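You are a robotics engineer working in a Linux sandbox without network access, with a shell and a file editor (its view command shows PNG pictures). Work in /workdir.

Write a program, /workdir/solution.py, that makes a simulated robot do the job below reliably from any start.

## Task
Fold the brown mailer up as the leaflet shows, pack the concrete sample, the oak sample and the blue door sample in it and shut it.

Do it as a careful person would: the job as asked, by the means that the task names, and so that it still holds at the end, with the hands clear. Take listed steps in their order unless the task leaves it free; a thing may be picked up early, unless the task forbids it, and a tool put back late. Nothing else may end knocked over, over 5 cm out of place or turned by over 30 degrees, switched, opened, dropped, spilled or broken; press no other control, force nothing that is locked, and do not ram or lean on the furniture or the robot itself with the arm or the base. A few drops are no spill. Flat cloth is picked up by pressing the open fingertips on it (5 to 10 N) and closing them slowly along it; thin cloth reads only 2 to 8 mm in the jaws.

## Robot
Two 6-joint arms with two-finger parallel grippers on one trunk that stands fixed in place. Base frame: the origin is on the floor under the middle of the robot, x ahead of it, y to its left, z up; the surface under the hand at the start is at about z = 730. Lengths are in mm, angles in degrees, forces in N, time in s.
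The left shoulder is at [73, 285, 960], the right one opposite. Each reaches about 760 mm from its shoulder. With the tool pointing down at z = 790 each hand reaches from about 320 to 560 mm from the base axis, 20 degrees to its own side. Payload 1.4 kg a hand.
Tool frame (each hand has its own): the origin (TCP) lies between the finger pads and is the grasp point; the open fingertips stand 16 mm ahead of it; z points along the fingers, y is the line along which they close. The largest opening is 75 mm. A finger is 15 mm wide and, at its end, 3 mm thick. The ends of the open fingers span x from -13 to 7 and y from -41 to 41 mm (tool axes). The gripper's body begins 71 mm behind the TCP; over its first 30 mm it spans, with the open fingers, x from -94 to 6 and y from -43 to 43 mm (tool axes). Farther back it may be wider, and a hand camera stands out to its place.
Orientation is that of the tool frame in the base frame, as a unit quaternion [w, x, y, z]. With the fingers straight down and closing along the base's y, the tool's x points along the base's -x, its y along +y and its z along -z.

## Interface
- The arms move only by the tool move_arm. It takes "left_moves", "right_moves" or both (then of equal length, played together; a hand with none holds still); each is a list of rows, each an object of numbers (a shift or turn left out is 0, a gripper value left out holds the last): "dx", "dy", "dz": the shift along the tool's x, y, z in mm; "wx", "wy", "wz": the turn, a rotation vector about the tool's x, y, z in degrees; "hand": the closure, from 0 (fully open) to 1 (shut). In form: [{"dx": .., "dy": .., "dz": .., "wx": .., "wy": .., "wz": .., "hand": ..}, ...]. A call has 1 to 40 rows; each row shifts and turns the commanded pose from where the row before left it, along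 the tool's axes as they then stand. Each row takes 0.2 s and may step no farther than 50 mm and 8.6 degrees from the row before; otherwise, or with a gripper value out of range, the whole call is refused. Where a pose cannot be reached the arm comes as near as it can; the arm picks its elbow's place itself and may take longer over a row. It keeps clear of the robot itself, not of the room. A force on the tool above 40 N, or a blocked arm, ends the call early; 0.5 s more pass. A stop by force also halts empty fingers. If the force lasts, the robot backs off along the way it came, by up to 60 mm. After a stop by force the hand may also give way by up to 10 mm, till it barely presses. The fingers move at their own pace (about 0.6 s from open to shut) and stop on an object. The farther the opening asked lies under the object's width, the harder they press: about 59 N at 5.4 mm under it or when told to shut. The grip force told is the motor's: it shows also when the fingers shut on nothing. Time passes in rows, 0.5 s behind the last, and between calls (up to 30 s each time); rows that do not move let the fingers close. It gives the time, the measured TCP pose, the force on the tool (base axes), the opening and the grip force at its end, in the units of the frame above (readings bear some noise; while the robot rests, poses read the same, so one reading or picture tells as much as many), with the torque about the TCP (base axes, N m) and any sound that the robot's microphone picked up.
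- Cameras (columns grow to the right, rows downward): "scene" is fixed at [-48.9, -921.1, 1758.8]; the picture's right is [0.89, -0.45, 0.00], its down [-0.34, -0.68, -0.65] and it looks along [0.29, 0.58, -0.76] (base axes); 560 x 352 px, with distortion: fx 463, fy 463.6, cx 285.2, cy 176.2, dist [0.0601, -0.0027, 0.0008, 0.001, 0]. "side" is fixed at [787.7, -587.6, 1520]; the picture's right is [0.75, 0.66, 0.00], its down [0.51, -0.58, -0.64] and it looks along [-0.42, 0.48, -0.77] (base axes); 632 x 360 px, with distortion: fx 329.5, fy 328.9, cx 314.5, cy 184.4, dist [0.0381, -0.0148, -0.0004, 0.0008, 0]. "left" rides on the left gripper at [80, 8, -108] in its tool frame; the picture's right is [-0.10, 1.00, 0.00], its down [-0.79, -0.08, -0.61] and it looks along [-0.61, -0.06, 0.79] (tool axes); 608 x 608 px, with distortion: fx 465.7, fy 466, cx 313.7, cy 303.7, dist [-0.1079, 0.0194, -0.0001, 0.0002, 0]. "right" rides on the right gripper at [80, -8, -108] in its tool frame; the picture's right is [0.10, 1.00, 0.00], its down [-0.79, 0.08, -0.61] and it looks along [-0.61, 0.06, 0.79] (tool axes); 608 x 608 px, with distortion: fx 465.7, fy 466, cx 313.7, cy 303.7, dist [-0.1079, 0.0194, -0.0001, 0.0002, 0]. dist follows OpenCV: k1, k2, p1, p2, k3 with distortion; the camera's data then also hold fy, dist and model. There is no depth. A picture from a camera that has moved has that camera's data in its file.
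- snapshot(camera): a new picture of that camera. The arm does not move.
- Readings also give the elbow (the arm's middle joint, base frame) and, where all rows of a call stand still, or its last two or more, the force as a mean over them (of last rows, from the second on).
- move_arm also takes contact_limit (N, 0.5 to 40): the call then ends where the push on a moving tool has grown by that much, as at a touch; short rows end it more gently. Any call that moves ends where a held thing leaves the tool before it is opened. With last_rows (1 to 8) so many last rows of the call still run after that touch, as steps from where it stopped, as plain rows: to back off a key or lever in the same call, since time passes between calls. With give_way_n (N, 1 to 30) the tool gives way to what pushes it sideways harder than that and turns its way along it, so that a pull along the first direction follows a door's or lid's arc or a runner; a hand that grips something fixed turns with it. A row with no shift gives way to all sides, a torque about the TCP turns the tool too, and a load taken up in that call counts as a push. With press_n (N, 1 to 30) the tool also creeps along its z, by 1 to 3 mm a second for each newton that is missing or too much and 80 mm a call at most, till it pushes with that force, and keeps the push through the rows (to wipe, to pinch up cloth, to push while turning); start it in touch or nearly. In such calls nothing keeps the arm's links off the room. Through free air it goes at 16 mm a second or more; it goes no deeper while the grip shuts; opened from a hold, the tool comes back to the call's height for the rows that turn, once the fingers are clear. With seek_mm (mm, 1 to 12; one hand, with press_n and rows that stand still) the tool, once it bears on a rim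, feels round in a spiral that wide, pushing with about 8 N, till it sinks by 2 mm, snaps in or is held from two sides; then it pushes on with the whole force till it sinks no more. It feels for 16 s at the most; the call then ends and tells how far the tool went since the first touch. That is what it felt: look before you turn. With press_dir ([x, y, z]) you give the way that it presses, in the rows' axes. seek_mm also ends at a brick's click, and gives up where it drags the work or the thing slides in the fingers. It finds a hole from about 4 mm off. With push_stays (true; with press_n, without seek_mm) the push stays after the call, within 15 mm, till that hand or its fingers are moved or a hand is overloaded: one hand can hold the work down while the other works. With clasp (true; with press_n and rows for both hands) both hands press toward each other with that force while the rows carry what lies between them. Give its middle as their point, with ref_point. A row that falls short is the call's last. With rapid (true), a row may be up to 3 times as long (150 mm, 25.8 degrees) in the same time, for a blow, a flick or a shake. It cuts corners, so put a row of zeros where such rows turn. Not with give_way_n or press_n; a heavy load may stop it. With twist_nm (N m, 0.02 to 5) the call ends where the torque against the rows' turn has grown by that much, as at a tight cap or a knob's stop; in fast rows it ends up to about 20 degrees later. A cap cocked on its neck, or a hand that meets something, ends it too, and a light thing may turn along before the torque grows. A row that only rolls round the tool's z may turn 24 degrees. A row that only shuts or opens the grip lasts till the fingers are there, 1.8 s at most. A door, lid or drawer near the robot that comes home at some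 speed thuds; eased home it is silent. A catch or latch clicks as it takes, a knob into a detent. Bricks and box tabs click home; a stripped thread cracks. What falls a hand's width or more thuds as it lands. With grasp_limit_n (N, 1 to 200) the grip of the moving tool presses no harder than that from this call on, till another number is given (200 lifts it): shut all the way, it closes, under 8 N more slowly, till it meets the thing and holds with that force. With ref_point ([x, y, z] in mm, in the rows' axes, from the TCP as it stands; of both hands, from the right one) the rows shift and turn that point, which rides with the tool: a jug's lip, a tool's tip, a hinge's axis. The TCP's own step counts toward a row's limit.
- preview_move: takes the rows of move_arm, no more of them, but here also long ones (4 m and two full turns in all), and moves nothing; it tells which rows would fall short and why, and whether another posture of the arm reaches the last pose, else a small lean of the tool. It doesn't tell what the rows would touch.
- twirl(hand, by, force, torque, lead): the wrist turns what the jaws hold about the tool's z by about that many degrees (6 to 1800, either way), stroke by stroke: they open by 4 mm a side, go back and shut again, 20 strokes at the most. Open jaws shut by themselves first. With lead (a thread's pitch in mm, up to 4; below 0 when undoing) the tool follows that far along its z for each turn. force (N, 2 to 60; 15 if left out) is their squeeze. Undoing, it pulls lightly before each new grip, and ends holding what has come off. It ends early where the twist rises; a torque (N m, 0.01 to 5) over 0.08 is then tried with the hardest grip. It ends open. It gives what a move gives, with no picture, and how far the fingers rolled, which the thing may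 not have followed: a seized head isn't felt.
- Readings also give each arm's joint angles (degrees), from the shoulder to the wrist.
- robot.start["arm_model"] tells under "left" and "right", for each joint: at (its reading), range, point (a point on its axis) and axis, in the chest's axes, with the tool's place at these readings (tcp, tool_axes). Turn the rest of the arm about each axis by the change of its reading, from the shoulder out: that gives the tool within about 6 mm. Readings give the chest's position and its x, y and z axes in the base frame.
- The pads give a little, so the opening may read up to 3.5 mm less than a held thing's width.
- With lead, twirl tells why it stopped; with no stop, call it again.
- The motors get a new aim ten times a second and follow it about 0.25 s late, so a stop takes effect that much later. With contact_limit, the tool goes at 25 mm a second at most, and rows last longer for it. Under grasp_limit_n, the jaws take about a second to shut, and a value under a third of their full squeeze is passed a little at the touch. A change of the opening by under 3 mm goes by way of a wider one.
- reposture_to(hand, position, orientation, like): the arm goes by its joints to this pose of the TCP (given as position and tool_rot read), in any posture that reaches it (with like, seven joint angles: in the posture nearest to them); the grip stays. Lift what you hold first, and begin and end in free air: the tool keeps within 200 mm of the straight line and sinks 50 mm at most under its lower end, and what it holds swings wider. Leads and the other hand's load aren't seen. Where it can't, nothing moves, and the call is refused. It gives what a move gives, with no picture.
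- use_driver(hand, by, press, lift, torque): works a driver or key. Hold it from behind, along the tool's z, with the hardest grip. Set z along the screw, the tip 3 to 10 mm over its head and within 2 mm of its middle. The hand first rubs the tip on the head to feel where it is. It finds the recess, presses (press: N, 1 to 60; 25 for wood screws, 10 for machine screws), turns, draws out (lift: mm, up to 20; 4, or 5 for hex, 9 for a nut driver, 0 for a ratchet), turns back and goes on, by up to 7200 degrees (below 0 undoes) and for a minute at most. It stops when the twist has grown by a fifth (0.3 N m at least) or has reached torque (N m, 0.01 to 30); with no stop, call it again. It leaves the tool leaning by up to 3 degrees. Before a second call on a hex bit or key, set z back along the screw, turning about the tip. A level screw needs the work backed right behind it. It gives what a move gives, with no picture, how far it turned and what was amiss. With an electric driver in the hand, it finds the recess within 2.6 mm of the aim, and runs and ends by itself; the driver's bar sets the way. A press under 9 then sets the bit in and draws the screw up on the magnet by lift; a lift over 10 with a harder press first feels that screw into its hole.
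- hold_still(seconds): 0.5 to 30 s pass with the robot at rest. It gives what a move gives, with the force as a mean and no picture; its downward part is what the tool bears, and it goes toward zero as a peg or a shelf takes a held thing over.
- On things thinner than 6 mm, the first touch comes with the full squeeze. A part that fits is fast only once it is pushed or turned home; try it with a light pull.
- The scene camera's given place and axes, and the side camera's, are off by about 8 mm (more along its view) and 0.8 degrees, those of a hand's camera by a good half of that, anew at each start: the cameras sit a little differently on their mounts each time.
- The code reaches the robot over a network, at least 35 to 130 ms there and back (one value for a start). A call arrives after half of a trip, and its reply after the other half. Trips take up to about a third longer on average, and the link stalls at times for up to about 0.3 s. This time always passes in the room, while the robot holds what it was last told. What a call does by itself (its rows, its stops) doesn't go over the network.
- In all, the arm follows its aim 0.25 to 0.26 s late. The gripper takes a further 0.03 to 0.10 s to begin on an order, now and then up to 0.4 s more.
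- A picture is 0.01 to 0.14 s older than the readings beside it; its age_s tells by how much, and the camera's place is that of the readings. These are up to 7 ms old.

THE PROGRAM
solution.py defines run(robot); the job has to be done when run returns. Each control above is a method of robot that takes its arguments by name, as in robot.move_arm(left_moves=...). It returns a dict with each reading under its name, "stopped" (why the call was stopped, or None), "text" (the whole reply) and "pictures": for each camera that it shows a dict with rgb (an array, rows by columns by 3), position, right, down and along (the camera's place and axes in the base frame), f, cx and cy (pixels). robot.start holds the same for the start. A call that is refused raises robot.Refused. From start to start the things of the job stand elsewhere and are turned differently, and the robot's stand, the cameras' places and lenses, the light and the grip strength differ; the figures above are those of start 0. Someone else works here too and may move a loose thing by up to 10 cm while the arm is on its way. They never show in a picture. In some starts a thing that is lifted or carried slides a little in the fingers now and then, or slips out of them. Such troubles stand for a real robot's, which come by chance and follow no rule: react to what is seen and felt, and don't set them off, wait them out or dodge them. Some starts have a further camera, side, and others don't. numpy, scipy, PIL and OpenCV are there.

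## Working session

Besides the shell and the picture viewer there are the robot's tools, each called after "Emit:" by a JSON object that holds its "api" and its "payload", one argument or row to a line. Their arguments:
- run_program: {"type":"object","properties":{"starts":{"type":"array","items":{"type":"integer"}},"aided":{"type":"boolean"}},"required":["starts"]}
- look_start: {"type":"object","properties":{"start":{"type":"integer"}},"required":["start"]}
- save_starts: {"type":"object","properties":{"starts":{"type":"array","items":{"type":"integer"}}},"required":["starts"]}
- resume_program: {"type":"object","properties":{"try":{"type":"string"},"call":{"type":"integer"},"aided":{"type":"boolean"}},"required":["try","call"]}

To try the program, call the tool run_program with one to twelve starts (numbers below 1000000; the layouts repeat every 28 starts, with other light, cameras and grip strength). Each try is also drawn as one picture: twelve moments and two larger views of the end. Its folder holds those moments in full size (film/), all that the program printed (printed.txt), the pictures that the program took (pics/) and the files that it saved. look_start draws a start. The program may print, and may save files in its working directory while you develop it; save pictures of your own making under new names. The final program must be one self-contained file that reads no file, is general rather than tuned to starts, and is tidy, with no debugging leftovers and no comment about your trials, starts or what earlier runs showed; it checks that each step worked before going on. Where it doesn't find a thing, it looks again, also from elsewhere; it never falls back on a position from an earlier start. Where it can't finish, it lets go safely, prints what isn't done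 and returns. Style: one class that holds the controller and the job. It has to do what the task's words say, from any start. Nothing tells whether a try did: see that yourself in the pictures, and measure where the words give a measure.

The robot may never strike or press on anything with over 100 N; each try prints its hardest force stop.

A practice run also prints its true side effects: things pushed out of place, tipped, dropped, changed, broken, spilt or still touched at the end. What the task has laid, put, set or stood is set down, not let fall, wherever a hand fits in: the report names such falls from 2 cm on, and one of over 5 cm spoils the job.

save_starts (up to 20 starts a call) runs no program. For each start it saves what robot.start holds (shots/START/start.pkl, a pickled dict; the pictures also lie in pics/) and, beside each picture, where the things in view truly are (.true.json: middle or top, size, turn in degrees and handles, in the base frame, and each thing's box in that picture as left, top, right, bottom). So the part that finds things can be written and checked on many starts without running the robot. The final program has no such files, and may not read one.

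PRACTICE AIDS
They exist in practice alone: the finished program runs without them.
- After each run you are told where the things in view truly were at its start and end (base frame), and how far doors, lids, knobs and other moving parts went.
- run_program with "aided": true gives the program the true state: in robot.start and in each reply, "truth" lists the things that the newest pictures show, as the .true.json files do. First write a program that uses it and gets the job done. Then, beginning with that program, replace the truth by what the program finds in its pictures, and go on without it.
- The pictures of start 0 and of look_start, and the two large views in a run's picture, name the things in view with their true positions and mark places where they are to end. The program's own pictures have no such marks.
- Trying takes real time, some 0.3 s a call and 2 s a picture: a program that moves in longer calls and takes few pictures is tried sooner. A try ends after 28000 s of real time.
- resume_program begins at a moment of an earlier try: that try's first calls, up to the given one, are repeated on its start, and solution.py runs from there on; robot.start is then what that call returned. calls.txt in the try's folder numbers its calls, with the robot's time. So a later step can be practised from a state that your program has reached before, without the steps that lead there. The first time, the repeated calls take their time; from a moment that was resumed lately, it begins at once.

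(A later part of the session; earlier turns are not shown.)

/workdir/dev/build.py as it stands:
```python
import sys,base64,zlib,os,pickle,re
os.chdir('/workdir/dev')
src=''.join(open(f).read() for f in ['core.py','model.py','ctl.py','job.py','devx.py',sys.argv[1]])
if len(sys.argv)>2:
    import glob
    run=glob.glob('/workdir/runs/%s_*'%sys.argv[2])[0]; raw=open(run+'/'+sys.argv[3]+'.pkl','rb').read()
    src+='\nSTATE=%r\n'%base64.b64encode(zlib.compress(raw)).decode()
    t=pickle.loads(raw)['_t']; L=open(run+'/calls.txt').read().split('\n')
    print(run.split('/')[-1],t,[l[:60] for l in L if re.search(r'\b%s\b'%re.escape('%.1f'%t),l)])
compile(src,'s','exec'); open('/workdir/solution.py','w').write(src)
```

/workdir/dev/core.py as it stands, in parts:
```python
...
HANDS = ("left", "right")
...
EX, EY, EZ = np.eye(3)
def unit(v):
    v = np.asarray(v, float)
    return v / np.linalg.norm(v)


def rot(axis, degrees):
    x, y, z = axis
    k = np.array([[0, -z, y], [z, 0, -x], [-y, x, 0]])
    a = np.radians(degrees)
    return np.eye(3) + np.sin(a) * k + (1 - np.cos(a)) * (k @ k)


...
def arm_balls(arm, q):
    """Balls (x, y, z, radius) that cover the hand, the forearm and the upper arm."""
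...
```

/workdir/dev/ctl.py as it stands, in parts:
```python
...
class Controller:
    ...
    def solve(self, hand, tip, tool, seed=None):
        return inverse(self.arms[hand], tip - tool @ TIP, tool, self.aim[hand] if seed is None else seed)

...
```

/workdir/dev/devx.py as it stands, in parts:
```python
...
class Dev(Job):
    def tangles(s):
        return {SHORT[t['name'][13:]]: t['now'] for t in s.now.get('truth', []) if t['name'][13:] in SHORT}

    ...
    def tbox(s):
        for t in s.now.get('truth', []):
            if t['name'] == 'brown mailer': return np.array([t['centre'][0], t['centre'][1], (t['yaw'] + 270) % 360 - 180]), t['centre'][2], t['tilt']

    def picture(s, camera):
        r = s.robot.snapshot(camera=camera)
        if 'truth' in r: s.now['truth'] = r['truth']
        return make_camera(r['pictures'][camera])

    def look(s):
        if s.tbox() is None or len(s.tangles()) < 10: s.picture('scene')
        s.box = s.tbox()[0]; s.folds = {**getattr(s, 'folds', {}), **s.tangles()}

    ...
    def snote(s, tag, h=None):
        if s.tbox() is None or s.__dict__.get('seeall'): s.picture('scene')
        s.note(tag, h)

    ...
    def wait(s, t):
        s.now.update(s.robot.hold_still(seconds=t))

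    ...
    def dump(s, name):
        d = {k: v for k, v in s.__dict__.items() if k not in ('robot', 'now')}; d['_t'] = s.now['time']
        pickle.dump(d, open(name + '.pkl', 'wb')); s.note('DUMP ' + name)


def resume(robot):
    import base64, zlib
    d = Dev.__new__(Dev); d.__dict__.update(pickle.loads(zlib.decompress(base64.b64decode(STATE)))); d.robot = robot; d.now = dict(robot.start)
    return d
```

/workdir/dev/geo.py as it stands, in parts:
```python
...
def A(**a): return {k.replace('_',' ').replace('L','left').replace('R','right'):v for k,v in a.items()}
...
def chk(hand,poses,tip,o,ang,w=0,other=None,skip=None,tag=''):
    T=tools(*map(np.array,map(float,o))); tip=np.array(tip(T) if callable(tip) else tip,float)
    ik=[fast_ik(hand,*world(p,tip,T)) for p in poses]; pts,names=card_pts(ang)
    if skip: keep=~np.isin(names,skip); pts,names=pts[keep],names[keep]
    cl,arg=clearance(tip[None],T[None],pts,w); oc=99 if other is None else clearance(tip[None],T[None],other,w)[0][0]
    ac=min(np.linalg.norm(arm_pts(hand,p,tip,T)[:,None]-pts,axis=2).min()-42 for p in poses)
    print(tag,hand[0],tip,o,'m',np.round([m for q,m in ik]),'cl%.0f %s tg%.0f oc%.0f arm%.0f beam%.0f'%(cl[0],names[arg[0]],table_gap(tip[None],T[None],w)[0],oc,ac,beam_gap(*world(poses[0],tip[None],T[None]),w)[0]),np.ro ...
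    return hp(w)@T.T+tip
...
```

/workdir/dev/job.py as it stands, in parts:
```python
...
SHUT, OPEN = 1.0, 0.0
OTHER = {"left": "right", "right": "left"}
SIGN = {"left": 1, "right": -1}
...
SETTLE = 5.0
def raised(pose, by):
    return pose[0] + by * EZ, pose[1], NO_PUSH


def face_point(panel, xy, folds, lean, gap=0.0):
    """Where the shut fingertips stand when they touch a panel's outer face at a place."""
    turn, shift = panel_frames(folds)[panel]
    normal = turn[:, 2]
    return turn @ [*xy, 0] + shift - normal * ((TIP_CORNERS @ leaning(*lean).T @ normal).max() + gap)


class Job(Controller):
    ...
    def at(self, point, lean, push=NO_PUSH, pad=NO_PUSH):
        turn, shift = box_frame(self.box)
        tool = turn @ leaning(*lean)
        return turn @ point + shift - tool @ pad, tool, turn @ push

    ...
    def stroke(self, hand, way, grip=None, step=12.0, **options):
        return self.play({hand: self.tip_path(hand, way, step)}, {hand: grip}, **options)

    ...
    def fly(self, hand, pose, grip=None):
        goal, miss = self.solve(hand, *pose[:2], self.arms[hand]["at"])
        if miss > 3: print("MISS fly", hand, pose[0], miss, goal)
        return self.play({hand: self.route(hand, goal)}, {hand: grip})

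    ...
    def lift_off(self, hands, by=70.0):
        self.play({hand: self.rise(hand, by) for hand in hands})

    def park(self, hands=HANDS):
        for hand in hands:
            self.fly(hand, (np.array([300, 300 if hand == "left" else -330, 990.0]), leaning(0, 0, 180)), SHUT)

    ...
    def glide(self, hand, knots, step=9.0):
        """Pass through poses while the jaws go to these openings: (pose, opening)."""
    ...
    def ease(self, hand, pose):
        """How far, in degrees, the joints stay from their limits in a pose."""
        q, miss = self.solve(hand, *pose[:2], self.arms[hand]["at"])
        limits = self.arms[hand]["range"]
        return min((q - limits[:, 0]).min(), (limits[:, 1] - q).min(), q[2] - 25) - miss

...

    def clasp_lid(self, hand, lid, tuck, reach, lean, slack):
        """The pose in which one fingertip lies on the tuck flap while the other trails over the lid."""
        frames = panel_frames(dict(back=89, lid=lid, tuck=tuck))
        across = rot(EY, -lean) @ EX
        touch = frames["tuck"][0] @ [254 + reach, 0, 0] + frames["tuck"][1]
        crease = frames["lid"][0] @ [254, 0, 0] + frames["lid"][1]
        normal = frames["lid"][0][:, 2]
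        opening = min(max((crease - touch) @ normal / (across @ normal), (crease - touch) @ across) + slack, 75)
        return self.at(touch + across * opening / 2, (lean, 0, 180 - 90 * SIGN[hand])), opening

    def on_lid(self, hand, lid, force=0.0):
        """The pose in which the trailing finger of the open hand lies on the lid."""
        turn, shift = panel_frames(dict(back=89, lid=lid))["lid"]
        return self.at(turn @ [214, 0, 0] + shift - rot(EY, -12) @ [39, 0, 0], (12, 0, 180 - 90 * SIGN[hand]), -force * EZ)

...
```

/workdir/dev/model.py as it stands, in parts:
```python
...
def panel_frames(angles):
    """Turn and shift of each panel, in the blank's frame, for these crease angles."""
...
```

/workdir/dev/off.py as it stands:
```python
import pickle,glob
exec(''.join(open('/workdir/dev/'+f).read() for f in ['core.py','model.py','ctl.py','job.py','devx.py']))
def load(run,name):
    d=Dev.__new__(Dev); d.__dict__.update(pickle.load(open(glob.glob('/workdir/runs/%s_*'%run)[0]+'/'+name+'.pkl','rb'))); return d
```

View /workdir/runs/054_start17/film.png

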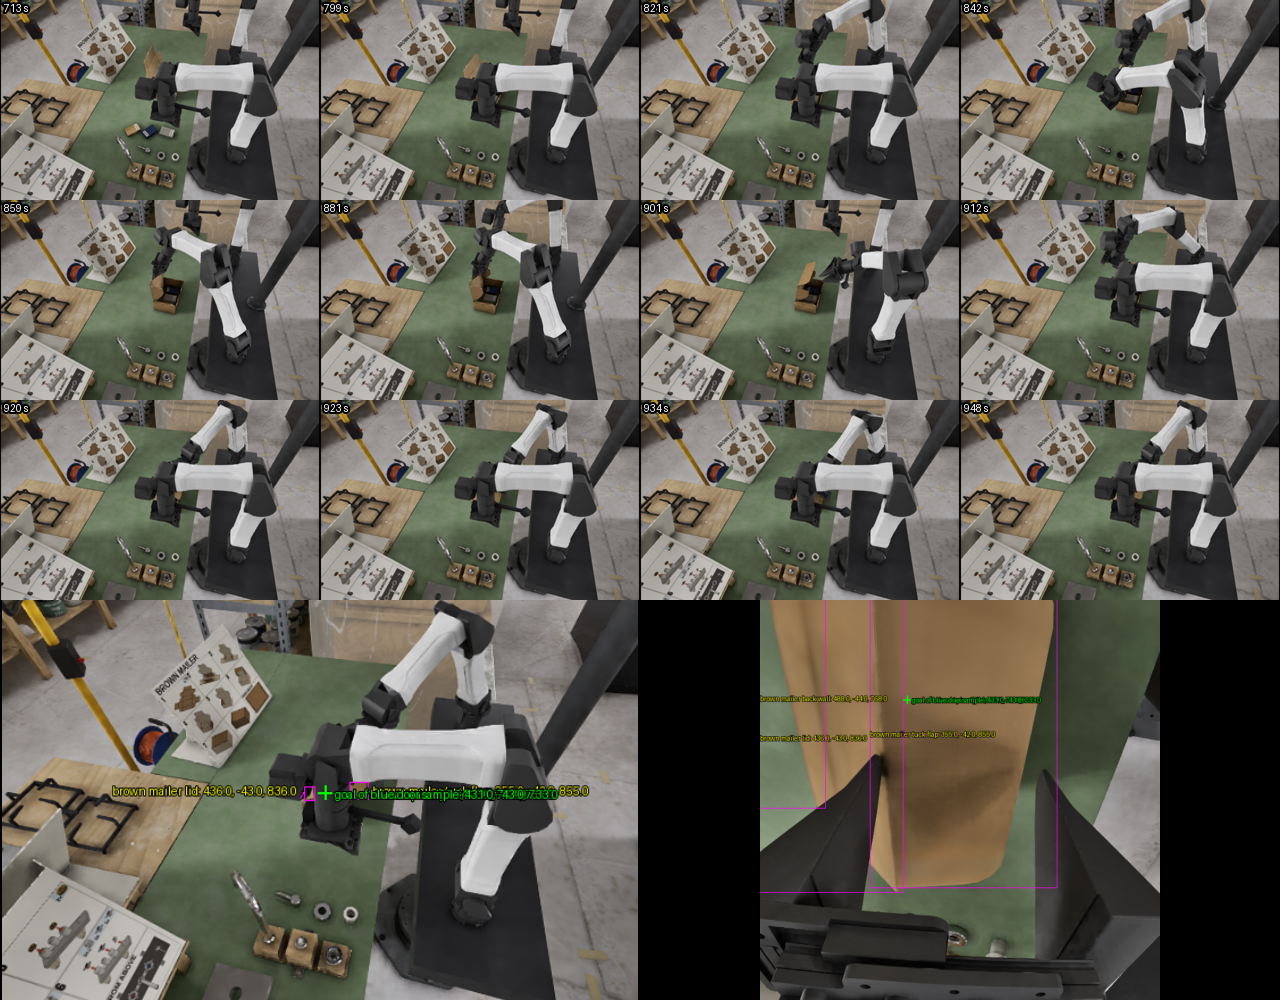

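```bash
cd /workdir/dev && ls ../runs/054_start17/pics | tail -20; cat mont.py vis.py; cat ../shots/17/pics/000_scene.true.json | head -c 3000
```

```text
584_scene.json
584_scene.png
586_scene.json
586_scene.png
588_scene.json
588_scene.png
590_scene.json
590_scene.png
592_scene.json
592_scene.png
594_scene.json
594_scene.png
597_scene.json
597_scene.png
599_scene.json
599_scene.png
601_scene.json
601_scene.png
602_right.json
602_right.png
import sys
from PIL import Image, ImageDraw
def mont(files,out,cols=3,scale=1.0):
    ims=[Image.open(f).convert('RGB') for f in files]
    ims=[i.resize((int(i.width*scale),int(i.height*scale)),Image.LANCZOS) for i in ims]
    w=max(i.width for i in ims); rows=[ims[k:k+cols] for k in range(0,len(ims),cols)]
    H=sum(max(i.height for i in r) for r in rows)
    W=Image.new('RGB',(w*min(cols,len(ims)),H)); y=0;k=0
    for r in rows:
        for j,i in enumerate(r):
            W.paste(i,(j*w,y)); ImageDraw.Draw(W).text((j*w+3,y+2),files[k].split('/')[-1],fill=(255,255,0)); k+=1
        y+=max(i.height for i in r)
    W.save(out)
if __name__=='__main__':
    mont(sys.argv[4:],sys.argv[1],int(sys.argv[2]),float(sys.argv[3]))
import json,pickle,glob,numpy as np,cv2
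from PIL import Image
from kin import *
class Cam:
    def __init__(s,p):
        s.rgb=p.get('rgb'); s.t=np.array(p['position'],float)
        u,_,v=np.linalg.svd(np.column_stack([p['right'],p['down'],p['along']])); s.R=u@v
        s.f=np.array([p['f'],p.get('fy',p['f'])]); s.c=np.array([p['cx'],p['cy']]); s.d=np.array(p.get('dist',[0]*5),float)
    def proj(s,P,R=None,t=None):
        R=s.R if R is None else R; t=s.t if t is None else t
        X=(np.asarray(P,float)-t)@R; z=np.maximum(X[...,2],1e-3); x=X[...,0]/z; y=X[...,1]/z
        r2=np.minimum(x*x+y*y,2.0); k1,k2,p1,p2,k3=s.d; g=1+r2*(k1+r2*(k2+r2*k3))
        return np.stack([x*g+2*p1*x*y+p2*(r2+2*x*x),y*g+p1*(r2+2*y*y)+2*p2*x*y],-1)*s.f+s.c
    def ray(s,uv):
        K=np.array([[s.f[0],0,s.c[0]],[0,s.f[1],s.c[1]],[0,0,1]])
        x=cv2.undistortPoints(np.asarray(uv,float).reshape(-1,1,2),K,s.d).reshape(-1,2)
        return np.c_[x,np.ones(len(x))]@s.R.T
    def onz(s,uv,z):
        r=s.ray(uv); return s.t+r*((z-s.t[2])/r[:,2])[:,None]
def load(f):
    p=json.load(open(f[:-4]+'.json')); p['rgb']=np.array(Image.open(f).convert('RGB')); return Cam(p)
def truth(s):
    T={}
    for f in glob.glob(f'/workdir/shots/{s}/pics/*.true.json'):
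        for t in json.load(open(f))['things']: T[t['name']]=t
    return T
NOM={'':(0,0),' back wall':(98,0),' front wall':(-98,0),' left back ear':(96.5,127.7),' right back ear':(96.5,-127.7),' left front ear':(-96.6,127.7),' right front ear':(-96.6,-127.7),' left inner wall':(0,219.2),' right inner wall':(0,-219.2),' left outer wall':(0,140),' right outer wall':(0,-140),' lid':(194.3,0),' left wall top':(0,179.9),' right wall top':(0,-179.9)}
def truepose(T):
    A=np.array([v for k,v in NOM.items() if 'brown mailer'+k in T]);B=np.array([T['brown mailer'+k]['centre'][:2] for k in NOM if 'brown mailer'+k in T])
    a=A-A.mean(0);b=B-B.mean(0); th=np.arctan2((a[:,0]*b[:,1]-a[:,1]*b[:,0]).sum(),(a*b).sum())
    R=rv([0,0,np.degrees(th)]); return R,np.r_[B.mean(0)-R[:2,:2]@A.mean(0),730.]
def rect(c,R,t,z=3,sc=2,x0=-160,x1=340,y0=-280,y1=280):
    X,Y=np.meshgrid(np.arange(x0,x1,1/sc),np.arange(y1,y0,-1/sc))
    uv=c.proj(np.stack([X,Y,0*X+z],-1)@R.T+t).astype(np.float32)
    return cv2.remap(c.rgb,uv[...,0],uv[...,1],cv2.INTER_CUBIC)
{"time_s": 0.0, "things": [{"name": "brown mailer", "centre": [497.0, -192.0, 731.0], "size": [206.0, 123.0, 3.0], "yaw": 170.0, "tilt": 0, "foot_top_z": [730.0, 733.0], "box": [251, 124, 313, 159]}, {"name": "concrete sample", "centre": [383.0, 34.0, 738.0], "size": [48.0, 75.0, 16.0], "yaw": -111.0, "tilt": 0, "foot_top_z": [730.0, 746.0], "box": [286, 180, 312, 200]}, {"name": "brown mailer inside", "top": [496.0, -196.0, 733.0], "size": [162.0, 96.0], "yaw": 170.0}, {"name": "oak sample", "centre": [540.0, 173.0, 738.0], "size": [48.0, 75.0, 16.0], "yaw": -31.0, "tilt": 0, "foot_top_z": [730.0, 746.0], "box": [227, 204, 255, 225]}, {"name": "blue door sample", "centre": [514.0, 70.0, 738.0], "size": [48.0, 75.0, 16.0], "yaw": 167.0, "tilt":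 0, "foot_top_z": [730.0, 746.0], "box": [247, 181, 270, 204]}, {"name": "soap pump", "centre": [390.0, 425.0, 778.0], "size": [25.0, 25.0, 79.0], "yaw": -90.0, "tilt": 0, "foot_top_z": [738.0, 817.0]}, {"name": "swivel spout", "centre": [509.0, 387.0, 842.0], "size": [25.0, 134.0, 216.0], "yaw": 50.0, "tilt": 2, "foot_top_z": [731.0, 952.0]}, {"name": "soap pump flange", "centre": [320.0, 425.0, 760.0], "size": [40.0, 40.0, 44.0], "yaw": -90.0, "tilt": 0, "foot_top_z": [738.0, 782.0], "box": [284, 308, 300, 322]}, {"name": "spout bush", "centre": [300.0, 325.0, 747.0], "size": [34.0, 34.0, 35.0], "yaw": -90.0, "tilt": 0, "foot_top_z": [730.0, 765.0], "box": [301, 270, 313, 285]}, {"name": "spout trim ring", "centre": [370.0, 325.0, 736.0], "size": [42.0, 42.0, 13.0], "yaw": -90.0, "tilt": 0, "foot_top_z": [730.0, 743.0], "box": [274, 266, 289, 283]}, {"name": "soap nozzle", "centre": [461.0, 311.0, 742.0], "size": [25.0, 68.0, 24.0], "yaw": 80.0, "tilt": 0, "foot_top_z": [730.0, 754.0]}, {"name": "brown mailer right inner wall", "centre": [281.0, -154.0, 731.0], "handles": [[253.0, -150.0, 731.0]], "moves": "turns", "axis": [0.17, 0.99, 0.0], "pivot": [316.0, -161.0, 731.0], "now": 0.0, "shut_open": [90.0, 0.0], "box": [322, 143, 350, 170]}, {"name": "brown mailer right wall top", "centre": [320.0, -161.0, 731.0], "moves": "turns", "axis": [0.17, 0.99, 0.0], "pivot": [323.0, -162.0, 731.0], "now": 0.0, "shut_open": [90.0, 0.0], "box": [321, 142, 332, 164]}, {"name": "brown mailer right outer wall", "centre": [359.0, -168.0, 731.0], "moves": "turns", "axis": [0.17, 0.99, 0.0], "pivot": [395.0, -174.0, 731.0], "now": 0.0, "shut_open": [90.0, 0.0], "box": [302, 137, 331, 165]}, {"name": "brown mailer right front ear", "centre": [388.0, -75.0, 731.0], "handles": [[366.0, -75.0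, 731.0]], "moves": "turns", "axis": [0.17, 0.99, 0.0], "pivot": [415.0, -77.0, 731.0], "now": -0.0, "shut_open": [90.0, 0.0], "box": [293, 160, 314, 175]}, {"name": "brown mailer right back ear", "centre": [355.0, -265.0, 731.0], "handles": [[334.0, -258.0, 731.0]], "moves": "turns", "axis": [0.17, 0.99, 0.0], "pivot": [382.0, -272.0, 731.0], "now": 0.0, "shut_open": [90.0, 0.0], "box": [313, 126, 331, 140]}]}
```

```bash
cd /workdir/dev && cat > c.py <<'E'
exec(open('geo.py').read())
base=A(front=87,back=89,L_front_ear=90,R_front_ear=90,L_back_ear=90,R_back_ear=90,L_outer=90,R_outer=90,L_top=84,R_top=84,L_inner=96,R_inner=96,L_wing=101,R_wing=101)
P=[(406,-41,0),(385,-40,0),(385,0,0)]
for h,s in (('left',1),('right',-1)):
  for o in ((0,-55*s,180),(0,-50*s,180),(-4,-45*s,180),(0,-62*s,180)):
    cl=chk(h,P,(71,35*s,20),o,{**base,'lid':8,'tuck':51})
exec(open('off.py').read())
d=load('054','bent')
for box in P:
  d.box=np.array(box,float)
  for h in HANDS:
    for lean in (20,26,32):
      p,o=d.clasp_lid(h,10,51,44,lean,25)
      print(box,h,lean,round(o),[round(d.ease(h,raised(p,u))) for u in (0,15,35)], round(d.ease(h,d.clasp_lid(h,60,116,36,lean,2)[0])))
E
python c.py
```

```text
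 l [71. 35. 20.] (0, -55, 180) m [37. 37. 36.] cl-6 left outer tg17 oc99 arm65 beam202 [-19.  64.  78.  14.  39. -31.]
 l [71. 35. 20.] (0, -50, 180) m [42. 42. 41.] cl-6 left outer tg25 oc99 arm58 beam202 [-20.  63.  76.  19.  44. -29.]
 l [71. 35. 20.] (-4, -45, 180) m [43. 46. 44.] cl-2 left outer tg28 oc99 arm56 beam208 [-21.  66.  67.  31.  47. -27.]
 l [71. 35. 20.] (0, -62, 180) m [31. 31. 29.] cl-6 left outer tg6 oc99 arm69 beam202 [-17.  65.  81.   5.  33. -34.]
 r [ 71. -35.  20.] (0, 55, 180) m [34. 34. 36.] cl-6 right outer tg17 oc99 arm62 beam202 [  9.  62.  80.  25. 144.  16.]
 r [ 71. -35.  20.] (0, 50, 180) m [39. 39. 41.] cl-6 right outer tg25 oc99 arm57 beam202 [ 10.  61.  80.  28. 139.  16.]
 r [ 71. -35.  20.] (-4, 45, 180) m [43. 44. 44.] cl-2 right outer tg28 oc99 arm55 beam208 [ 12.  63.  72.  37. 135.  15.]
 r [ 71. -35.  20.] (0, 62, 180) m [27. 27. 29.] cl-6 right outer tg6 oc99 arm69 beam202 [  8.  64.  81.  20. 151.  16.]
(406, -41, 0) left 20 60 [-8, -30, -39] 39
(406, -41, 0) left 26 61 [15, 6, -24] 46
(406, -41, 0) left 32 63 [25, 21, 14] 52
(406, -41, 0) right 20 60 [18, 14, 8] 47
(406, -41, 0) right 26 61 [26, 23, 18] 54
(406, -41, 0) right 32 63 [35, 31, 27] 61
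(385, -40, 0) left 20 60 [7, -1, -5] 40
(385, -40, 0) left 26 61 [18, 14, 6] 46
(385, -40, 0) left 32 63 [27, 23, 17] 52
(385, -40, 0) right 20 60 [20, 16, 11] 47
(385, -40, 0) right 26 61 [27, 24, 19] 54
(385, -40, 0) right 32 63 [35, 32, 27] 60
(385, 0, 0) left 20 60 [18, 14, 8] 46
(385, 0, 0) left 26 61 [26, 23, 17] 53
(385, 0, 0) left 32 63 [34, 30, 25] 59
(385, 0, 0) right 20 60 [13, 8, 1] 42
(385, 0, 0) right 26 61 [21, 18, 12] 48
(385, 0, 0) right 32 63 [29, 26, 21] 55
```

```bash
cd /workdir/dev && python - <<'E'
s=open('job.py').read()
i=s.index("    def clasp_lid(")
s=s[:i]+'''    def clasp_lid(self, hand, lid, tuck, reach, lean, slack, force=0.0):
        """The pose in which one fingertip lies on the tuck flap while the other trails over the lid."""
        frames = panel_frames(dict(back=89, lid=lid, tuck=tuck))
        across = rot(EY, -lean) @ EX
        touch = frames["tuck"][0] @ [254 + reach, -20 * SIGN[hand], 0] + frames["tuck"][1]
        crease = frames["lid"][0] @ [254, 0, 0] + frames["lid"][1]
        normal = frames["lid"][0][:, 2]
        opening = min(max((crease - touch) @ normal / (across @ normal), (crease - touch) @ across) + slack, 75)
        return self.at(touch + across * opening / 2, (lean, 0, 180 - 90 * SIGN[hand]),
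                       force * frames["tuck"][0][:, 2]), opening

    def on_lid(self, hand, lid, force=0.0):
        """The pose in which the trailing finger of the open hand lies on the lid."""
        turn, shift = panel_frames(dict(back=89, lid=lid))["lid"]
        return self.at(turn @ [214, -20 * SIGN[hand], 0] + shift - rot(EY, -12) @ [39, 0, 0],
                       (12, 0, 180 - 90 * SIGN[hand]), -force * EZ)

    def back_up(self, hand):
        """Set the shut fingertips behind the back wall, so that the box cannot slide away."""
        lean = (-10, -50 * SIGN[hand], 180)

        def pose(gap, up=0.0):
            return self.at(face_point("back", (82, 30 * SIGN[hand]), dict(back=90), lean, gap) + up * EZ, lean)

        self.fly(hand, pose(25, 40), SHUT)
        self.stroke(hand, [pose(12), pose(-2)], step=6)
        self.snote("backed", hand)

    def shut_lid(self, hand):
        self.look()
        lid, tuck = self.folds["back"] + self.folds["lid"] - 89, self.folds["tuck"]
        self.back_up(OTHER[hand])
        start, opening = self.clasp_lid(hand, lid, tuck, 44, 26, 25)
        self.fly(hand, raised(start, 35), 1 - opening / 75)
        self.opening = {hand: opening}
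        self.stroke(hand, [raised(start, 8), start])
        self.snote("on", hand)
        for row in ((20, 68, 42, 24, 20, 1), (33, 92, 40, 22, 16, 3), (43, 112, 38, 22, 8, 4), (51, 118, 36, 24, 2, 5),
                    (61, 118, 35, 24, 1, 5), (69, 116, 34, 24, 0, 4)):
            self.glide(hand, [self.clasp_lid(hand, *row)], 6)
            self.snote("clasp %s w%.0f" % (row[:2], self.now[hand + "_grip_width"]), hand)
        self.glide(hand, [(self.on_lid(hand, 71), 75)], 5)
        self.snote("opened", hand)
        self.stroke(hand, [self.on_lid(hand, 90), self.on_lid(hand, 91, 12)], step=6)
        self.wait(SETTLE)
        self.snote("down", hand)
        self.stroke(hand, [self.on_lid(hand, 88), raised(self.on_lid(hand, 90), 60)])
        self.snote("shut", hand)
'''
open('job.py','w').write(s)
s=open('devx.py').read()
s=s.replace("if s.tbox() is None or len(s.tangles()) < 10: s.picture('scene')","s.picture('scene')")
s=s.replace("        if 'truth' in r: s.now['truth'] = r['truth']\n","        if 'truth' in r: s.now['truth'] = r['truth']; s.folds = {**getattr(s, 'folds', {}), **s.tangles()}\n")
open('devx.py','w').write(s)
E
cat > x.py <<'E'
def run(robot):
    d = resume(robot); d.seeall = True; d.folds.update(lid=8, tuck=51, back=91); d.folds['left wing'] = d.folds['right wing'] = 101
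    d.shut_lid('right'); d.wait(10); d.snote('later'); d.lift_off(['left']); d.picture('right'); d.park(); d.wait(20); d.snote('later'); d.wait(.5); d.dump('shut')
E
python build.py x.py 054 bent
```

```text
054_start17 907.0 ['510 907.0 s hold_still']
```

Emit:
{"api": "resume_program", "payload": {
  "try": "054_start17",
  "call": 510,
  "aided": true
}}

```text
start 17: the program crashed; ended at 927 s after 15 calls; force stops 0; side effects: sample mailer flap is still touched; picture: runs/055_start17/film.png
truly, at the start (base frame, mm): brown mailer middle [497.0, -192.0, 731.0], turned 170.0 degrees; concrete sample middle [383.0, 34.0, 738.0], turned -111.0 degrees; brown mailer inside top [496.0, -196.0, 733.0], turned 170.0 degrees; oak sample middle [540.0, 173.0, 738.0], turned -31.0 degrees; blue door sample middle [514.0, 70.0, 738.0], turned 167.0 degrees; soap pump middle [390.0, 425.0, 778.0], turned -90.0 degrees; swivel spout middle [509.0, 387.0, 842.0], turned 50.0 degrees; soap pump flange middle [320.0, 425.0, 760.0], turned -90.0 degrees; spout bush middle [300.0, 325.0, 747.0], turned -90.0 degrees; spout trim ring middle [370.0, 325.0, 736.0], turned -90.0 degrees; soap nozzle middle [461.0, 311.0, 742.0], turned 80.0 degrees; brown mailer right inner wall middle [281.0, -154.0, 731.0], turned to 0.0 degrees (shut 90.0, open 0.0); brown mailer right wall top middle [320.0, -161.0, 731.0], turned to 0.0 degrees (shut 90.0, open 0.0); brown mailer right outer wall middle [359.0, -168.0, 731.0], turned to 0.0 degrees (shut 90.0, open 0.0); brown mailer right front ear middle [388.0, -75.0, 731.0], turned to -0.0 degrees (shut 90.0, open 0.0); brown mailer right back ear middle [355.0, -265.0, 731.0], turned to 0.0 degrees (shut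 90.0, open 0.0)
truly, at the end (base frame, mm): brown mailer middle [409.0, -43.0, 731.0], turned -92.0 degrees; concrete sample middle [401.0, -39.0, 741.0], turned -91.0 degrees; brown mailer inside top [413.0, -43.0, 733.0], turned -92.0 degrees; oak sample middle [405.0, 24.0, 741.0], turned -89.0 degrees; brown mailer tuck flap middle [379.0, -42.0, 871.0], turned to 111.4 degrees (shut 90.0, open 0.0); brown mailer back wall middle [470.0, -44.0, 768.0], turned to 91.0 degrees (shut 90.0, open 0.0); brown mailer lid middle [433.0, -43.0, 852.0], turned to 36.6 degrees (shut 90.0, open 0.0); brown mailer left inner wall middle [412.0, 54.0, 769.0], turned to 97.4 degrees (shut 90.0, open 0.0); brown mailer left lid wing middle [414.0, 44.0, 836.0], turned to 101.5 degrees (shut 90.0, open 0.0); brown mailer left outer wall middle [412.0, 61.0, 768.0], turned to 89.7 degrees (shut 90.0, open 0.0); brown mailer left wall top middle [412.0, 58.0, 805.0], turned to 82.0 degrees (shut 90.0, open 0.0); brown mailer left front ear middle [376.0, 59.0, 768.0], turned to 89.5 degrees (shut 90.0, open 0.0); brown mailer front wall middle [346.0, -41.0, 768.0], turned to 86.6 degrees (shut 90.0, open 0.0); brown mailer right wall top middle [407.0, -143.0, 805.0], turned to 83.9 degrees (shut 90.0, open 0.0); brown mailer right outer wall middle [406.0, -146.0, 768.0], turned to 89.7 degrees (shut 90.0, open 0.0); soap nozzle middle [461.0, 311.0, 742.0], turned 80.0 degrees
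truly, parts that move: brown mailer right inner wall turns from 90 (shut) to 0 (open) degrees: 0 at the start, 0 to 95.7 on the way, 95.5 at the end; brown mailer right wall top turns from 90 (shut) to 0 (open) degrees: 0 at the start, 0 to 83.9 on the way, 83.9 at the end; brown mailer right outer wall turns from 90 (shut) to 0 (open) degrees: 0 at the start, 0 to 89.7 on the way, 89.7 at the end; brown mailer right front ear turns from 90 (shut) to 0 (open) degrees: -0 at the start, -0 to 89.5 on the way, 89.5 at the end; brown mailer right back ear turns from 90 (shut) to 0 (open) degrees: 0 at the start, 0 to 0 on the way, 0 at the end; brown mailer right lid wing turns from 90 (shut) to 0 (open) degrees: 0.1 at the start, 0.1 to 172 on the way, 101.1 at the end; brown mailer front wall turns from 90 (shut) to 0 (open) degrees: 86.6 at the start, 86.6 to 86.6 on the way, 86.6 at the end; brown mailer lid turns from 90 (shut) to 0 (open) degrees: -17.6 at the start, -17.6 to 37.8 on the way, 36.6 at the end
route left 0 0
backed t914 l(71 31 19) e(3 1 -3) F(4 -0 -1) tuck=0 Rw=0 Rt=0 Lfe=90 Ri=96 Ro=90 
on t919 r(33 17 232) e(-1 -3 2) F(2 3 2) lid=9 Ri=0 Ro=0 tuck=52 Rw=101 
clasp (20, 68) w60 t921 r(10 16 206) e(1 -4 3) F(2 1 2) tuck=64 lid=20 
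clasp (33, 92) w58 t923 r(-6 16 170) e(1 -4 5) F(-2 -1 4) tuck=90 lid=31 
clasp (43, 112) w48 t925 r(-8 15 147) e(6 -5 9) F(-1 1 5) box(3 0 0) tilt0 tuck=111 lid=38 
SHORT ['right hand out of reach, approached as far as the arm can: row 1 (row 1: the arm would meet the other arm; short by 4.0 mm and 1.0 degrees)']
Traceback (most recent call last):
  File "solution.py", line 1199, in run
    d.shut_lid('right'); d.wait(10); d.snote('later'); d.lift_off(['left']); d.picture('right'); d.park(); d.wait(20); d.snote('later'); d.wait(.5); d.dump('shut')
    ~~~~~~~~~~^^^^^^^^^
  File "solution.py", line 1083, in shut_lid
    self.glide(hand, [self.clasp_lid(hand, *row)], 6)
    ~~~~~~~~~~^^^^^^^^^^^^^^^^^^^^^^^^^^^^^^^^^^^^^^^
  File "solution.py", line 857, in glide
    self.play({hand: path}, {hand: grips})
    ~~~~~~~~~^^^^^^^^^^^^^^^^^^^^^^^^^^^^^
  File "solution.py", line 436, in play
    raise Setback(stop or "a pose was out of reach")
<run_path>.Setback: a pose was out of reach
```

```bash
cd /workdir/dev && cat > c.py <<'E'
exec(open('off.py').read())
d=load('054','bent'); d.box=np.array([406,-41,-1.])
def G(pl,pr):
    ql=d.solve('left',*pl[:2],d.arms['left']['at'])[0]; qr=d.solve('right',*pr[:2],d.arms['right']['at'])[0]
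    L=np.vstack(arm_balls(d.arms['left'],ql)); R=np.vstack(arm_balls(d.arms['right'],qr))
    D=cdist(L[:,:3],R[:,:3])-L[:,3:]-R[:,3]; i,j=np.unravel_index(D.argmin(),D.shape); return '%d(%d,%d)'%(D.min(),i,j)
for lean,Y in (((-10,-50,180),30),((-10,-60,180),30),((-10,-60,180),50),((-10,-66,180),40),((-10,-50,150),40)):
    pl=d.at(face_point("back", (82, Y), dict(back=90), lean, -2), lean)
    for yy in (0,-20,-40):
      out=[]
      for row in ((33, 92, 40, 22, 16, 3), (43, 112, 38, 22, 8, 4), (51, 118, 36, 24, 2, 5),(69, 116, 34, 24, 0, 4),None):
        p=d.clasp_lid('right',*row)[0] if row else d.on_lid('right',90)
        out.append(G(pl,(p[0]+[0,yy,0],p[1])))
      print(lean,Y,20+yy,*out)
E
python c.py
```

```text
(-10, -50, 180) 30 20 52(15,7) 52(14,18) 52(14,18) 38(12,3) 28(12,7)
(-10, -50, 180) 30 0 72(15,7) 72(14,18) 65(12,3) 51(12,7) 40(12,7)
(-10, -50, 180) 30 -20 91(15,7) 86(12,3) 79(12,3) 64(12,7) 55(12,7)
(-10, -60, 180) 30 20 66(15,7) 64(14,18) 63(14,18) 56(12,3) 47(12,7)
(-10, -60, 180) 30 0 85(15,7) 84(14,18) 83(14,18) 71(12,3) 59(12,7)
(-10, -60, 180) 30 -20 105(15,7) 105(14,18) 100(12,3) 85(12,7) 74(12,7)
(-10, -60, 180) 50 20 80(15,7) 76(14,18) 75(14,18) 71(12,3) 60(12,7)
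(-10, -60, 180) 50 0 99(15,7) 96(14,18) 95(14,18) 86(12,7) 74(12,7)
(-10, -60, 180) 50 -20 119(15,7) 117(14,18) 116(12,3) 100(12,7) 90(12,7)
(-10, -66, 180) 40 20 80(15,7) 76(14,18) 75(14,18) 75(12,3) 65(12,7)
(-10, -66, 180) 40 0 100(15,7) 97(14,18) 95(14,18) 89(12,3) 78(12,7)
(-10, -66, 180) 40 -20 119(15,7) 117(14,18) 116(14,18) 105(12,3) 93(12,7)
(-10, -50, 150) 40 20 50(15,7) 48(14,18) 49(14,18) 54(14,18) 51(15,18)
(-10, -50, 150) 40 0 70(15,7) 67(15,18) 69(14,18) 71(15,18) 68(15,18)
(-10, -50, 150) 40 -20 88(16,7) 86(15,18) 87(15,18) 89(15,18) 86(15,18)
```

```bash
cd /workdir/dev && python - <<'E'
s=open('job.py').read()
s=s.replace("[254 + reach, -20 * SIGN[hand], 0]","[254 + reach, 0, 0]").replace("[214, -20 * SIGN[hand], 0]","[214, 0, 0]")
s=s.replace("lean = (-10, -50 * SIGN[hand], 180)","lean = (-10, -62 * SIGN[hand], 180)").replace("(82, 30 * SIGN[hand])","(82, 28 * SIGN[hand])")
open('job.py','w').write(s)
E
python build.py x.py 054 bent
```

```text
054_start17 907.0 ['510 907.0 s hold_still']
```

Emit:
{"api": "resume_program", "payload": {
  "try": "054_start17",
  "call": 510,
  "aided": true
}}

```text
start 17: the program ran to its end; ended at 988 s after 36 calls; force stops 0; side effects: none; picture: runs/056_start17/film.png
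truly, at the start (base frame, mm): brown mailer middle [497.0, -192.0, 731.0], turned 170.0 degrees; concrete sample middle [383.0, 34.0, 738.0], turned -111.0 degrees; brown mailer inside top [496.0, -196.0, 733.0], turned 170.0 degrees; oak sample middle [540.0, 173.0, 738.0], turned -31.0 degrees; blue door sample middle [514.0, 70.0, 738.0], turned 167.0 degrees; soap pump middle [390.0, 425.0, 778.0], turned -90.0 degrees; swivel spout middle [509.0, 387.0, 842.0], turned 50.0 degrees; soap pump flange middle [320.0, 425.0, 760.0], turned -90.0 degrees; spout bush middle [300.0, 325.0, 747.0], turned -90.0 degrees; spout trim ring middle [370.0, 325.0, 736.0], turned -90.0 degrees; soap nozzle middle [461.0, 311.0, 742.0], turned 80.0 degrees; brown mailer right inner wall middle [281.0, -154.0, 731.0], turned to 0.0 degrees (shut 90.0, open 0.0); brown mailer right wall top middle [320.0, -161.0, 731.0], turned to 0.0 degrees (shut 90.0, open 0.0); brown mailer right outer wall middle [359.0, -168.0, 731.0], turned to 0.0 degrees (shut 90.0, open 0.0); brown mailer right front ear middle [388.0, -75.0, 731.0], turned to -0.0 degrees (shut 90.0, open 0.0); brown mailer right back ear middle [355.0, -265.0, 731.0], turned to 0.0 degrees (shut 90.0, open 0.0)
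truly, at the end (base frame, mm): brown mailer middle [410.0, -44.0, 731.0], turned -91.0 degrees; concrete sample middle [401.0, -41.0, 741.0], turned -90.0 degrees; brown mailer inside top [414.0, -44.0, 733.0], turned -91.0 degrees; oak sample middle [405.0, 23.0, 741.0], turned -89.0 degrees; blue door sample middle [407.0, -105.0, 741.0], turned 94.0 degrees; spout bush middle [300.0, 325.0, 747.0], turned -90.0 degrees; swivel spout middle [509.0, 387.0, 842.0], turned 50.0 degrees; soap pump middle [390.0, 425.0, 778.0], turned -90.0 degrees; soap pump flange middle [320.0, 425.0, 760.0], turned -90.0 degrees; spout trim ring middle [370.0, 325.0, 736.0], turned -90.0 degrees; brown mailer right lid wing middle [405.0, -130.0, 820.0], turned to 101.0 degrees (shut 90.0, open 0.0); soap nozzle middle [461.0, 311.0, 742.0], turned 80.0 degrees; brown mailer right wall top middle [408.0, -144.0, 805.0], turned to 84.0 degrees (shut 90.0, open 0.0); brown mailer right front ear middle [372.0, -143.0, 769.0], turned to 89.5 degrees (shut 90.0, open 0.0); brown mailer right outer wall middle [408.0, -147.0, 768.0], turned to 89.7 degrees (shut 90.0, open 0.0); brown mailer right inner wall middle [408.0, -140.0, 769.0], turned to 95.4 degrees (shut 90.0, open 0.0)
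truly, parts that move: brown mailer right inner wall turns from 90 (shut) to 0 (open) degrees: 0 at the start, 0 to 95.5 on the way, 95.4 at the end; brown mailer right wall top turns from 90 (shut) to 0 (open) degrees: 0 at the start, 0 to 84 on the way, 84 at the end; brown mailer right outer wall turns from 90 (shut) to 0 (open) degrees: 0 at the start, 0 to 89.7 on the way, 89.7 at the end; brown mailer right front ear turns from 90 (shut) to 0 (open) degrees: -0 at the start, -0 to 89.5 on the way, 89.5 at the end; brown mailer right back ear turns from 90 (shut) to 0 (open) degrees: 0 at the start, 0 to 0 on the way, 0 at the end; brown mailer right lid wing turns from 90 (shut) to 0 (open) degrees: 101.1 at the start, 101 to 105.2 on the way, 101 at the end; brown mailer tuck flap turns from 90 (shut) to 0 (open) degrees: 50.6 at the start, 50.6 to 114.2 on the way, 59.8 at the end; brown mailer back wall turns from 90 (shut) to 0 (open) degrees: 91 at the start, 90.7 to 91.1 on the way, 91 at the end
route left 0 0
backed t914 l(71 28 19) e(3 -0 -3) F(3 0 -1) tuck=0 Rw=0 Lbe=0 Lfe=90 Ri=96 Ro=90 
on t919 r(33 -2 232) e(-1 -2 3) F(1 2 1) Ro=0 Rt=0 tuck=52 Rw=101 
clasp (20, 68) w60 t921 r(10 -4 206) e(1 -3 3) F(3 3 2) tuck=64 lid=20 
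clasp (33, 92) w58 t923 r(-6 -4 171) e(1 -4 5) F(-1 1 4) tuck=89 lid=31 Ri=0 Rt=84 
clasp (43, 112) w48 t925 r(-9 -5 144) e(4 -5 5) F(0 2 3) box(2 0 0) tilt0 tuck=112 lid=37 
LEFT stopped in row 3 (right hand): the held thing left the tool; the commanded pose is now the measured one
clasp (51, 118) w39 t927 r(-13 -6 133) e(7 -6 8) F(-6 -3 8) box(7 -1 1) tilt0 tuck=114 lid=44 
clasp (61, 118) w42 t928 r(-16 -6 117) e(8 -6 9) F(-4 -1 6) box(8 -1 2) tilt0 lid=54 front=86 
clasp (69, 116) w46 t930 r(-18 -5 104) e(9 -5 9) F(-2 -0 4) box(8 -1 2) tilt0 lid=61 
opened t932 r(-42 -0 99) e(8 -0 4) F(-1 -2 2) box(5 -1 1) tilt0 tuck=73 lid=65 Lw=101 
down t940 r(-48 -2 73) e(7 -2 5) F(-4 -0 20) box(5 -1 1) tilt0 tuck=56 lid=83 Lw=105 Rw=105 Rt=0 Rfe=90 
shut t942 r(-54 -1 127) e(1 -1 -2) F(1 3 -1) box(4 -1 1) tilt0 tuck=58 lid=55 Lw=102 Rw=101 Rfe=0 Rt=84 
later t953 box(4 -1 1) tilt0 tuck=58 back=91 lid=55 Li=97 Lo=90 front=86 Lt=82 Lw=102 Rw=101 Lfe=90 Rt=84 
route left 24 0
later t986 box(4 -2 1) tilt0 Rw=101 Ro=90 tuck=60 Lt=82 Lw=101 Lfe=90 
DUMP shut t988 box(4 -2 1) tilt0 Rw=101 Ro=90 tuck=60 Lt=82 Lw=101 Lfe=90
```

```bash
cd /workdir/dev && python - <<'E'
s=open('job.py').read()
a=s.index("        opening = min(max((crease - touch) @ normal"); b=s.index("    def on_lid(")
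s=s[:a]+'''        opening = min(max(((crease - touch) @ normal + slack) / (across @ normal), (crease - touch) @ across + slack), 75)
        return self.at(touch + across * opening / 2, (lean, 0, 180 - 90 * SIGN[hand]), force * unit([1, 0, -1])), opening

'''+s[b:]
a=s.index("        for row in ((20, 68, 42"); b=s.index("        self.wait(SETTLE)\n        self.snote(\"down\"")
s=s[:a]+'''        for row in ((20, 68, 42, 24, 18, 2), (33, 90, 40, 22, 12, 4), (44, 109, 38, 22, 6, 6), (53, 114, 36, 22, 1, 7),
                    (64, 113, 32, 16, -1, 7), (73, 107, 25, 10, -2, 6), (79, 99, 18, 7, -2, 5)):
            self.glide(hand, [self.clasp_lid(hand, *row)], 6)
            self.snote("clasp %s w%.0f" % (row[:2], self.now[hand + "_grip_width"]), hand)
        self.glide(hand, [(self.on_lid(hand, 81, 4), 75)], 4)
        self.snote("opened", hand)
        self.stroke(hand, [self.on_lid(hand, 90, 4), self.on_lid(hand, 91, 12)], step=6)
'''+s[b:]
s=s.replace("turn @ [214, 0, 0] + shift - rot(EY, -12) @ [39, 0, 0]","turn @ [214, 0, 0] + shift - rot(EY, -7) @ [39, 0, 0]").replace("(12, 0, 180 - 90 * SIGN[hand]), -force","(7, 0, 180 - 90 * SIGN[hand]), -force")
open('job.py','w').write(s)
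E
cat > c.py <<'E'
exec(open('off.py').read())
d=load('054','bent'); d.box=np.array([0,0,0.])
for row in ((20, 68, 42, 24, 18, 2), (33, 90, 40, 22, 12, 4), (44, 109, 38, 22, 6, 6), (53, 114, 36, 22, 1, 7),(64, 113, 32, 16, -1, 7), (73, 107, 25, 10, -2, 6), (79, 99, 18, 7, -2, 5)):
    (p,T,f),o=d.clasp_lid('right',*row); a=T[:,1]*np.sign(T[0,1]); print(row,p-a*o/2-730*EZ,p+a*o/2-730*EZ,round(o))
for l in (81,90):
    p,T,f=d.on_lid('right',l); a=T[:,1]*np.sign(T[0,1]); print(p-a*37.5-730*EZ,p+a*37.5-730*EZ)
E
python c.py; python build.py x.py 054 bent
```

```text
(20, 68, 42, 24, 18, 2) [-18.1   0.  191.2] [ 33.3  -0.  214. ] 56
(33, 90, 40, 22, 12, 4) [-35.4   0.  155.9] [ 13.9  -0.  175.8] 53
(44, 109, 38, 22, 6, 6) [-38.   0. 129.] [ -3.3  -0.  143. ] 37
(53, 114, 36, 22, 1, 7) [-41.7   0.  113.4] [ -5.3  -0.  128.1] 39
(64, 113, 32, 16, -1, 7) [-47.6   0.   96.8] [ -1.7  -0.  110. ] 48
(73, 107, 25, 10, -2, 6) [-53.    0.   86.3] [ 5.4 -0.  96.6] 59
(79, 99, 18, 7, -2, 5) [-56.8   0.   81.3] [ 8.8 -0.  89.3] 66
[-91.4   0.   80.3] [-16.9  -0.   89.4]
[-92.8   0.   67.9] [-18.4  -0.   77. ]
054_start17 907.0 ['510 907.0 s hold_still']
```

Emit:
{"api": "resume_program", "payload": {
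  "try": "054_start17",
  "call": 510,
  "aided": true
}}

```text
start 17: the program ran to its end; ended at 988 s after 37 calls; force stops 0; side effects: none; picture: runs/057_start17/film.png
truly, at the start (base frame, mm): brown mailer middle [497.0, -192.0, 731.0], turned 170.0 degrees; concrete sample middle [383.0, 34.0, 738.0], turned -111.0 degrees; brown mailer inside top [496.0, -196.0, 733.0], turned 170.0 degrees; oak sample middle [540.0, 173.0, 738.0], turned -31.0 degrees; blue door sample middle [514.0, 70.0, 738.0], turned 167.0 degrees; soap pump middle [390.0, 425.0, 778.0], turned -90.0 degrees; swivel spout middle [509.0, 387.0, 842.0], turned 50.0 degrees; soap pump flange middle [320.0, 425.0, 760.0], turned -90.0 degrees; spout bush middle [300.0, 325.0, 747.0], turned -90.0 degrees; spout trim ring middle [370.0, 325.0, 736.0], turned -90.0 degrees; soap nozzle middle [461.0, 311.0, 742.0], turned 80.0 degrees; brown mailer right inner wall middle [281.0, -154.0, 731.0], turned to 0.0 degrees (shut 90.0, open 0.0); brown mailer right wall top middle [320.0, -161.0, 731.0], turned to 0.0 degrees (shut 90.0, open 0.0); brown mailer right outer wall middle [359.0, -168.0, 731.0], turned to 0.0 degrees (shut 90.0, open 0.0); brown mailer right front ear middle [388.0, -75.0, 731.0], turned to -0.0 degrees (shut 90.0, open 0.0); brown mailer right back ear middle [355.0, -265.0, 731.0], turned to 0.0 degrees (shut 90.0, open 0.0)
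truly, at the end (base frame, mm): brown mailer middle [391.0, -42.0, 731.0], turned -91.0 degrees; concrete sample middle [383.0, -39.0, 741.0], turned -90.0 degrees; brown mailer inside top [395.0, -42.0, 733.0], turned -91.0 degrees; oak sample middle [386.0, 25.0, 741.0], turned -89.0 degrees; blue door sample middle [387.0, -104.0, 741.0], turned 94.0 degrees; spout bush middle [300.0, 325.0, 747.0], turned -90.0 degrees; swivel spout middle [509.0, 387.0, 842.0], turned 50.0 degrees; soap pump middle [390.0, 425.0, 778.0], turned -90.0 degrees; soap pump flange middle [320.0, 425.0, 760.0], turned -90.0 degrees; spout trim ring middle [370.0, 325.0, 736.0], turned -90.0 degrees; brown mailer right wall top middle [388.0, -142.0, 805.0], turned to 84.0 degrees (shut 90.0, open 0.0); soap nozzle middle [461.0, 311.0, 742.0], turned 80.0 degrees; brown mailer right front ear middle [353.0, -141.0, 768.0], turned to 89.5 degrees (shut 90.0, open 0.0); brown mailer right lid wing middle [386.0, -127.0, 785.0], turned to 103.8 degrees (shut 90.0, open 0.0); brown mailer right outer wall middle [388.0, -146.0, 768.0], turned to 89.7 degrees (shut 90.0, open 0.0); brown mailer right inner wall middle [389.0, -138.0, 769.0], turned to 95.4 degrees (shut 90.0, open 0.0)
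truly, parts that move: brown mailer right inner wall turns from 90 (shut) to 0 (open) degrees: 0 at the start, 0 to 95.5 on the way, 95.4 at the end; brown mailer right wall top turns from 90 (shut) to 0 (open) degrees: 0 at the start, 0 to 84 on the way, 84 at the end; brown mailer right outer wall turns from 90 (shut) to 0 (open) degrees: 0 at the start, 0 to 89.7 on the way, 89.7 at the end; brown mailer right front ear turns from 90 (shut) to 0 (open) degrees: -0 at the start, -0 to 89.5 on the way, 89.5 at the end; brown mailer right back ear turns from 90 (shut) to 0 (open) degrees: 0 at the start, 0 to 0 on the way, 0 at the end; brown mailer right lid wing turns from 90 (shut) to 0 (open) degrees: 101.1 at the start, 100.9 to 103.8 on the way, 103.8 at the end; brown mailer tuck flap turns from 90 (shut) to 0 (open) degrees: 50.6 at the start, 50.6 to 114.2 on the way, 95.9 at the end; brown mailer back wall turns from 90 (shut) to 0 (open) degrees: 91 at the start, 90.8 to 91.1 on the way, 91 at the end
route left 0 0
backed t914 l(71 28 19) e(4 -0 -3) F(4 -0 -1) tuck=0 Rw=0 Lbe=0 Lfe=90 Ri=96 Ro=90 
on t919 r(28 -3 229) e(-2 -3 2) F(2 2 1) lid=9 Ro=0 Rt=0 tuck=52 Rw=101 
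clasp (20, 68) w56 t921 r(11 -4 206) e(4 -4 3) F(-0 -3 0) tuck=66 lid=18 
clasp (33, 90) w53 t923 r(-7 -4 171) e(4 -4 6) F(-0 2 6) tuck=90 lid=30 Ri=0 Rt=84 
clasp (44, 109) w37 t925 r(-17 -5 142) e(4 -5 6) F(-2 0 5) tuck=110 lid=40 
clasp (53, 114) w38 t926 r(-19 -6 126) e(5 -6 6) F(-4 -1 6) box(4 -1 1) tilt0 tuck=112 lid=48 
clasp (64, 113) w49 t928 r(-18 -5 110) e(7 -5 7) F(-6 -1 6) box(4 -1 1) tilt0 tuck=114 lid=55 Lw=101 
clasp (73, 107) w58 t929 r(-17 -5 97) e(6 -5 6) F(-4 -2 3) box(4 -1 1) tilt0 tuck=106 lid=63 front=86 
clasp (79, 99) w67 t930 r(-18 -5 91) e(6 -5 6) F(-6 -2 6) box(4 -1 1) tilt0 tuck=102 lid=68 Lfe=0 Ri=95 
opened t933 r(-45 -2 87) e(9 -2 2) F(2 0 2) box(-15 -1 1) tilt0 lid=71 tuck=101 Ri=0 Lfe=90 
down t940 r(-47 -3 75) e(9 -3 4) F(-1 1 16) box(-15 -1 1) tilt0 lid=82 tuck=96 Lw=104 Rw=103 
shut t943 r(-54 -5 135) e(2 -5 2) F(1 -0 -2) box(-15 -1 1) tilt0 Rw=104 
later t953 box(-15 -1 1) tilt0 back=91 lid=82 tuck=96 Li=97 Lw=104 Lo=90 front=86 Lt=82 Rt=84 Rw=104 Lfe=90 
route left 37 0
later t987 box(-15 -1 1) tilt0 Rw=104 Ro=90 Lt=82 Lfe=90 Lo=90 Lw=104 
DUMP shut t988 box(-15 -1 1) tilt0 Rw=104 Ro=90 Lt=82 Lfe=90 Lo=90 Lw=104
```

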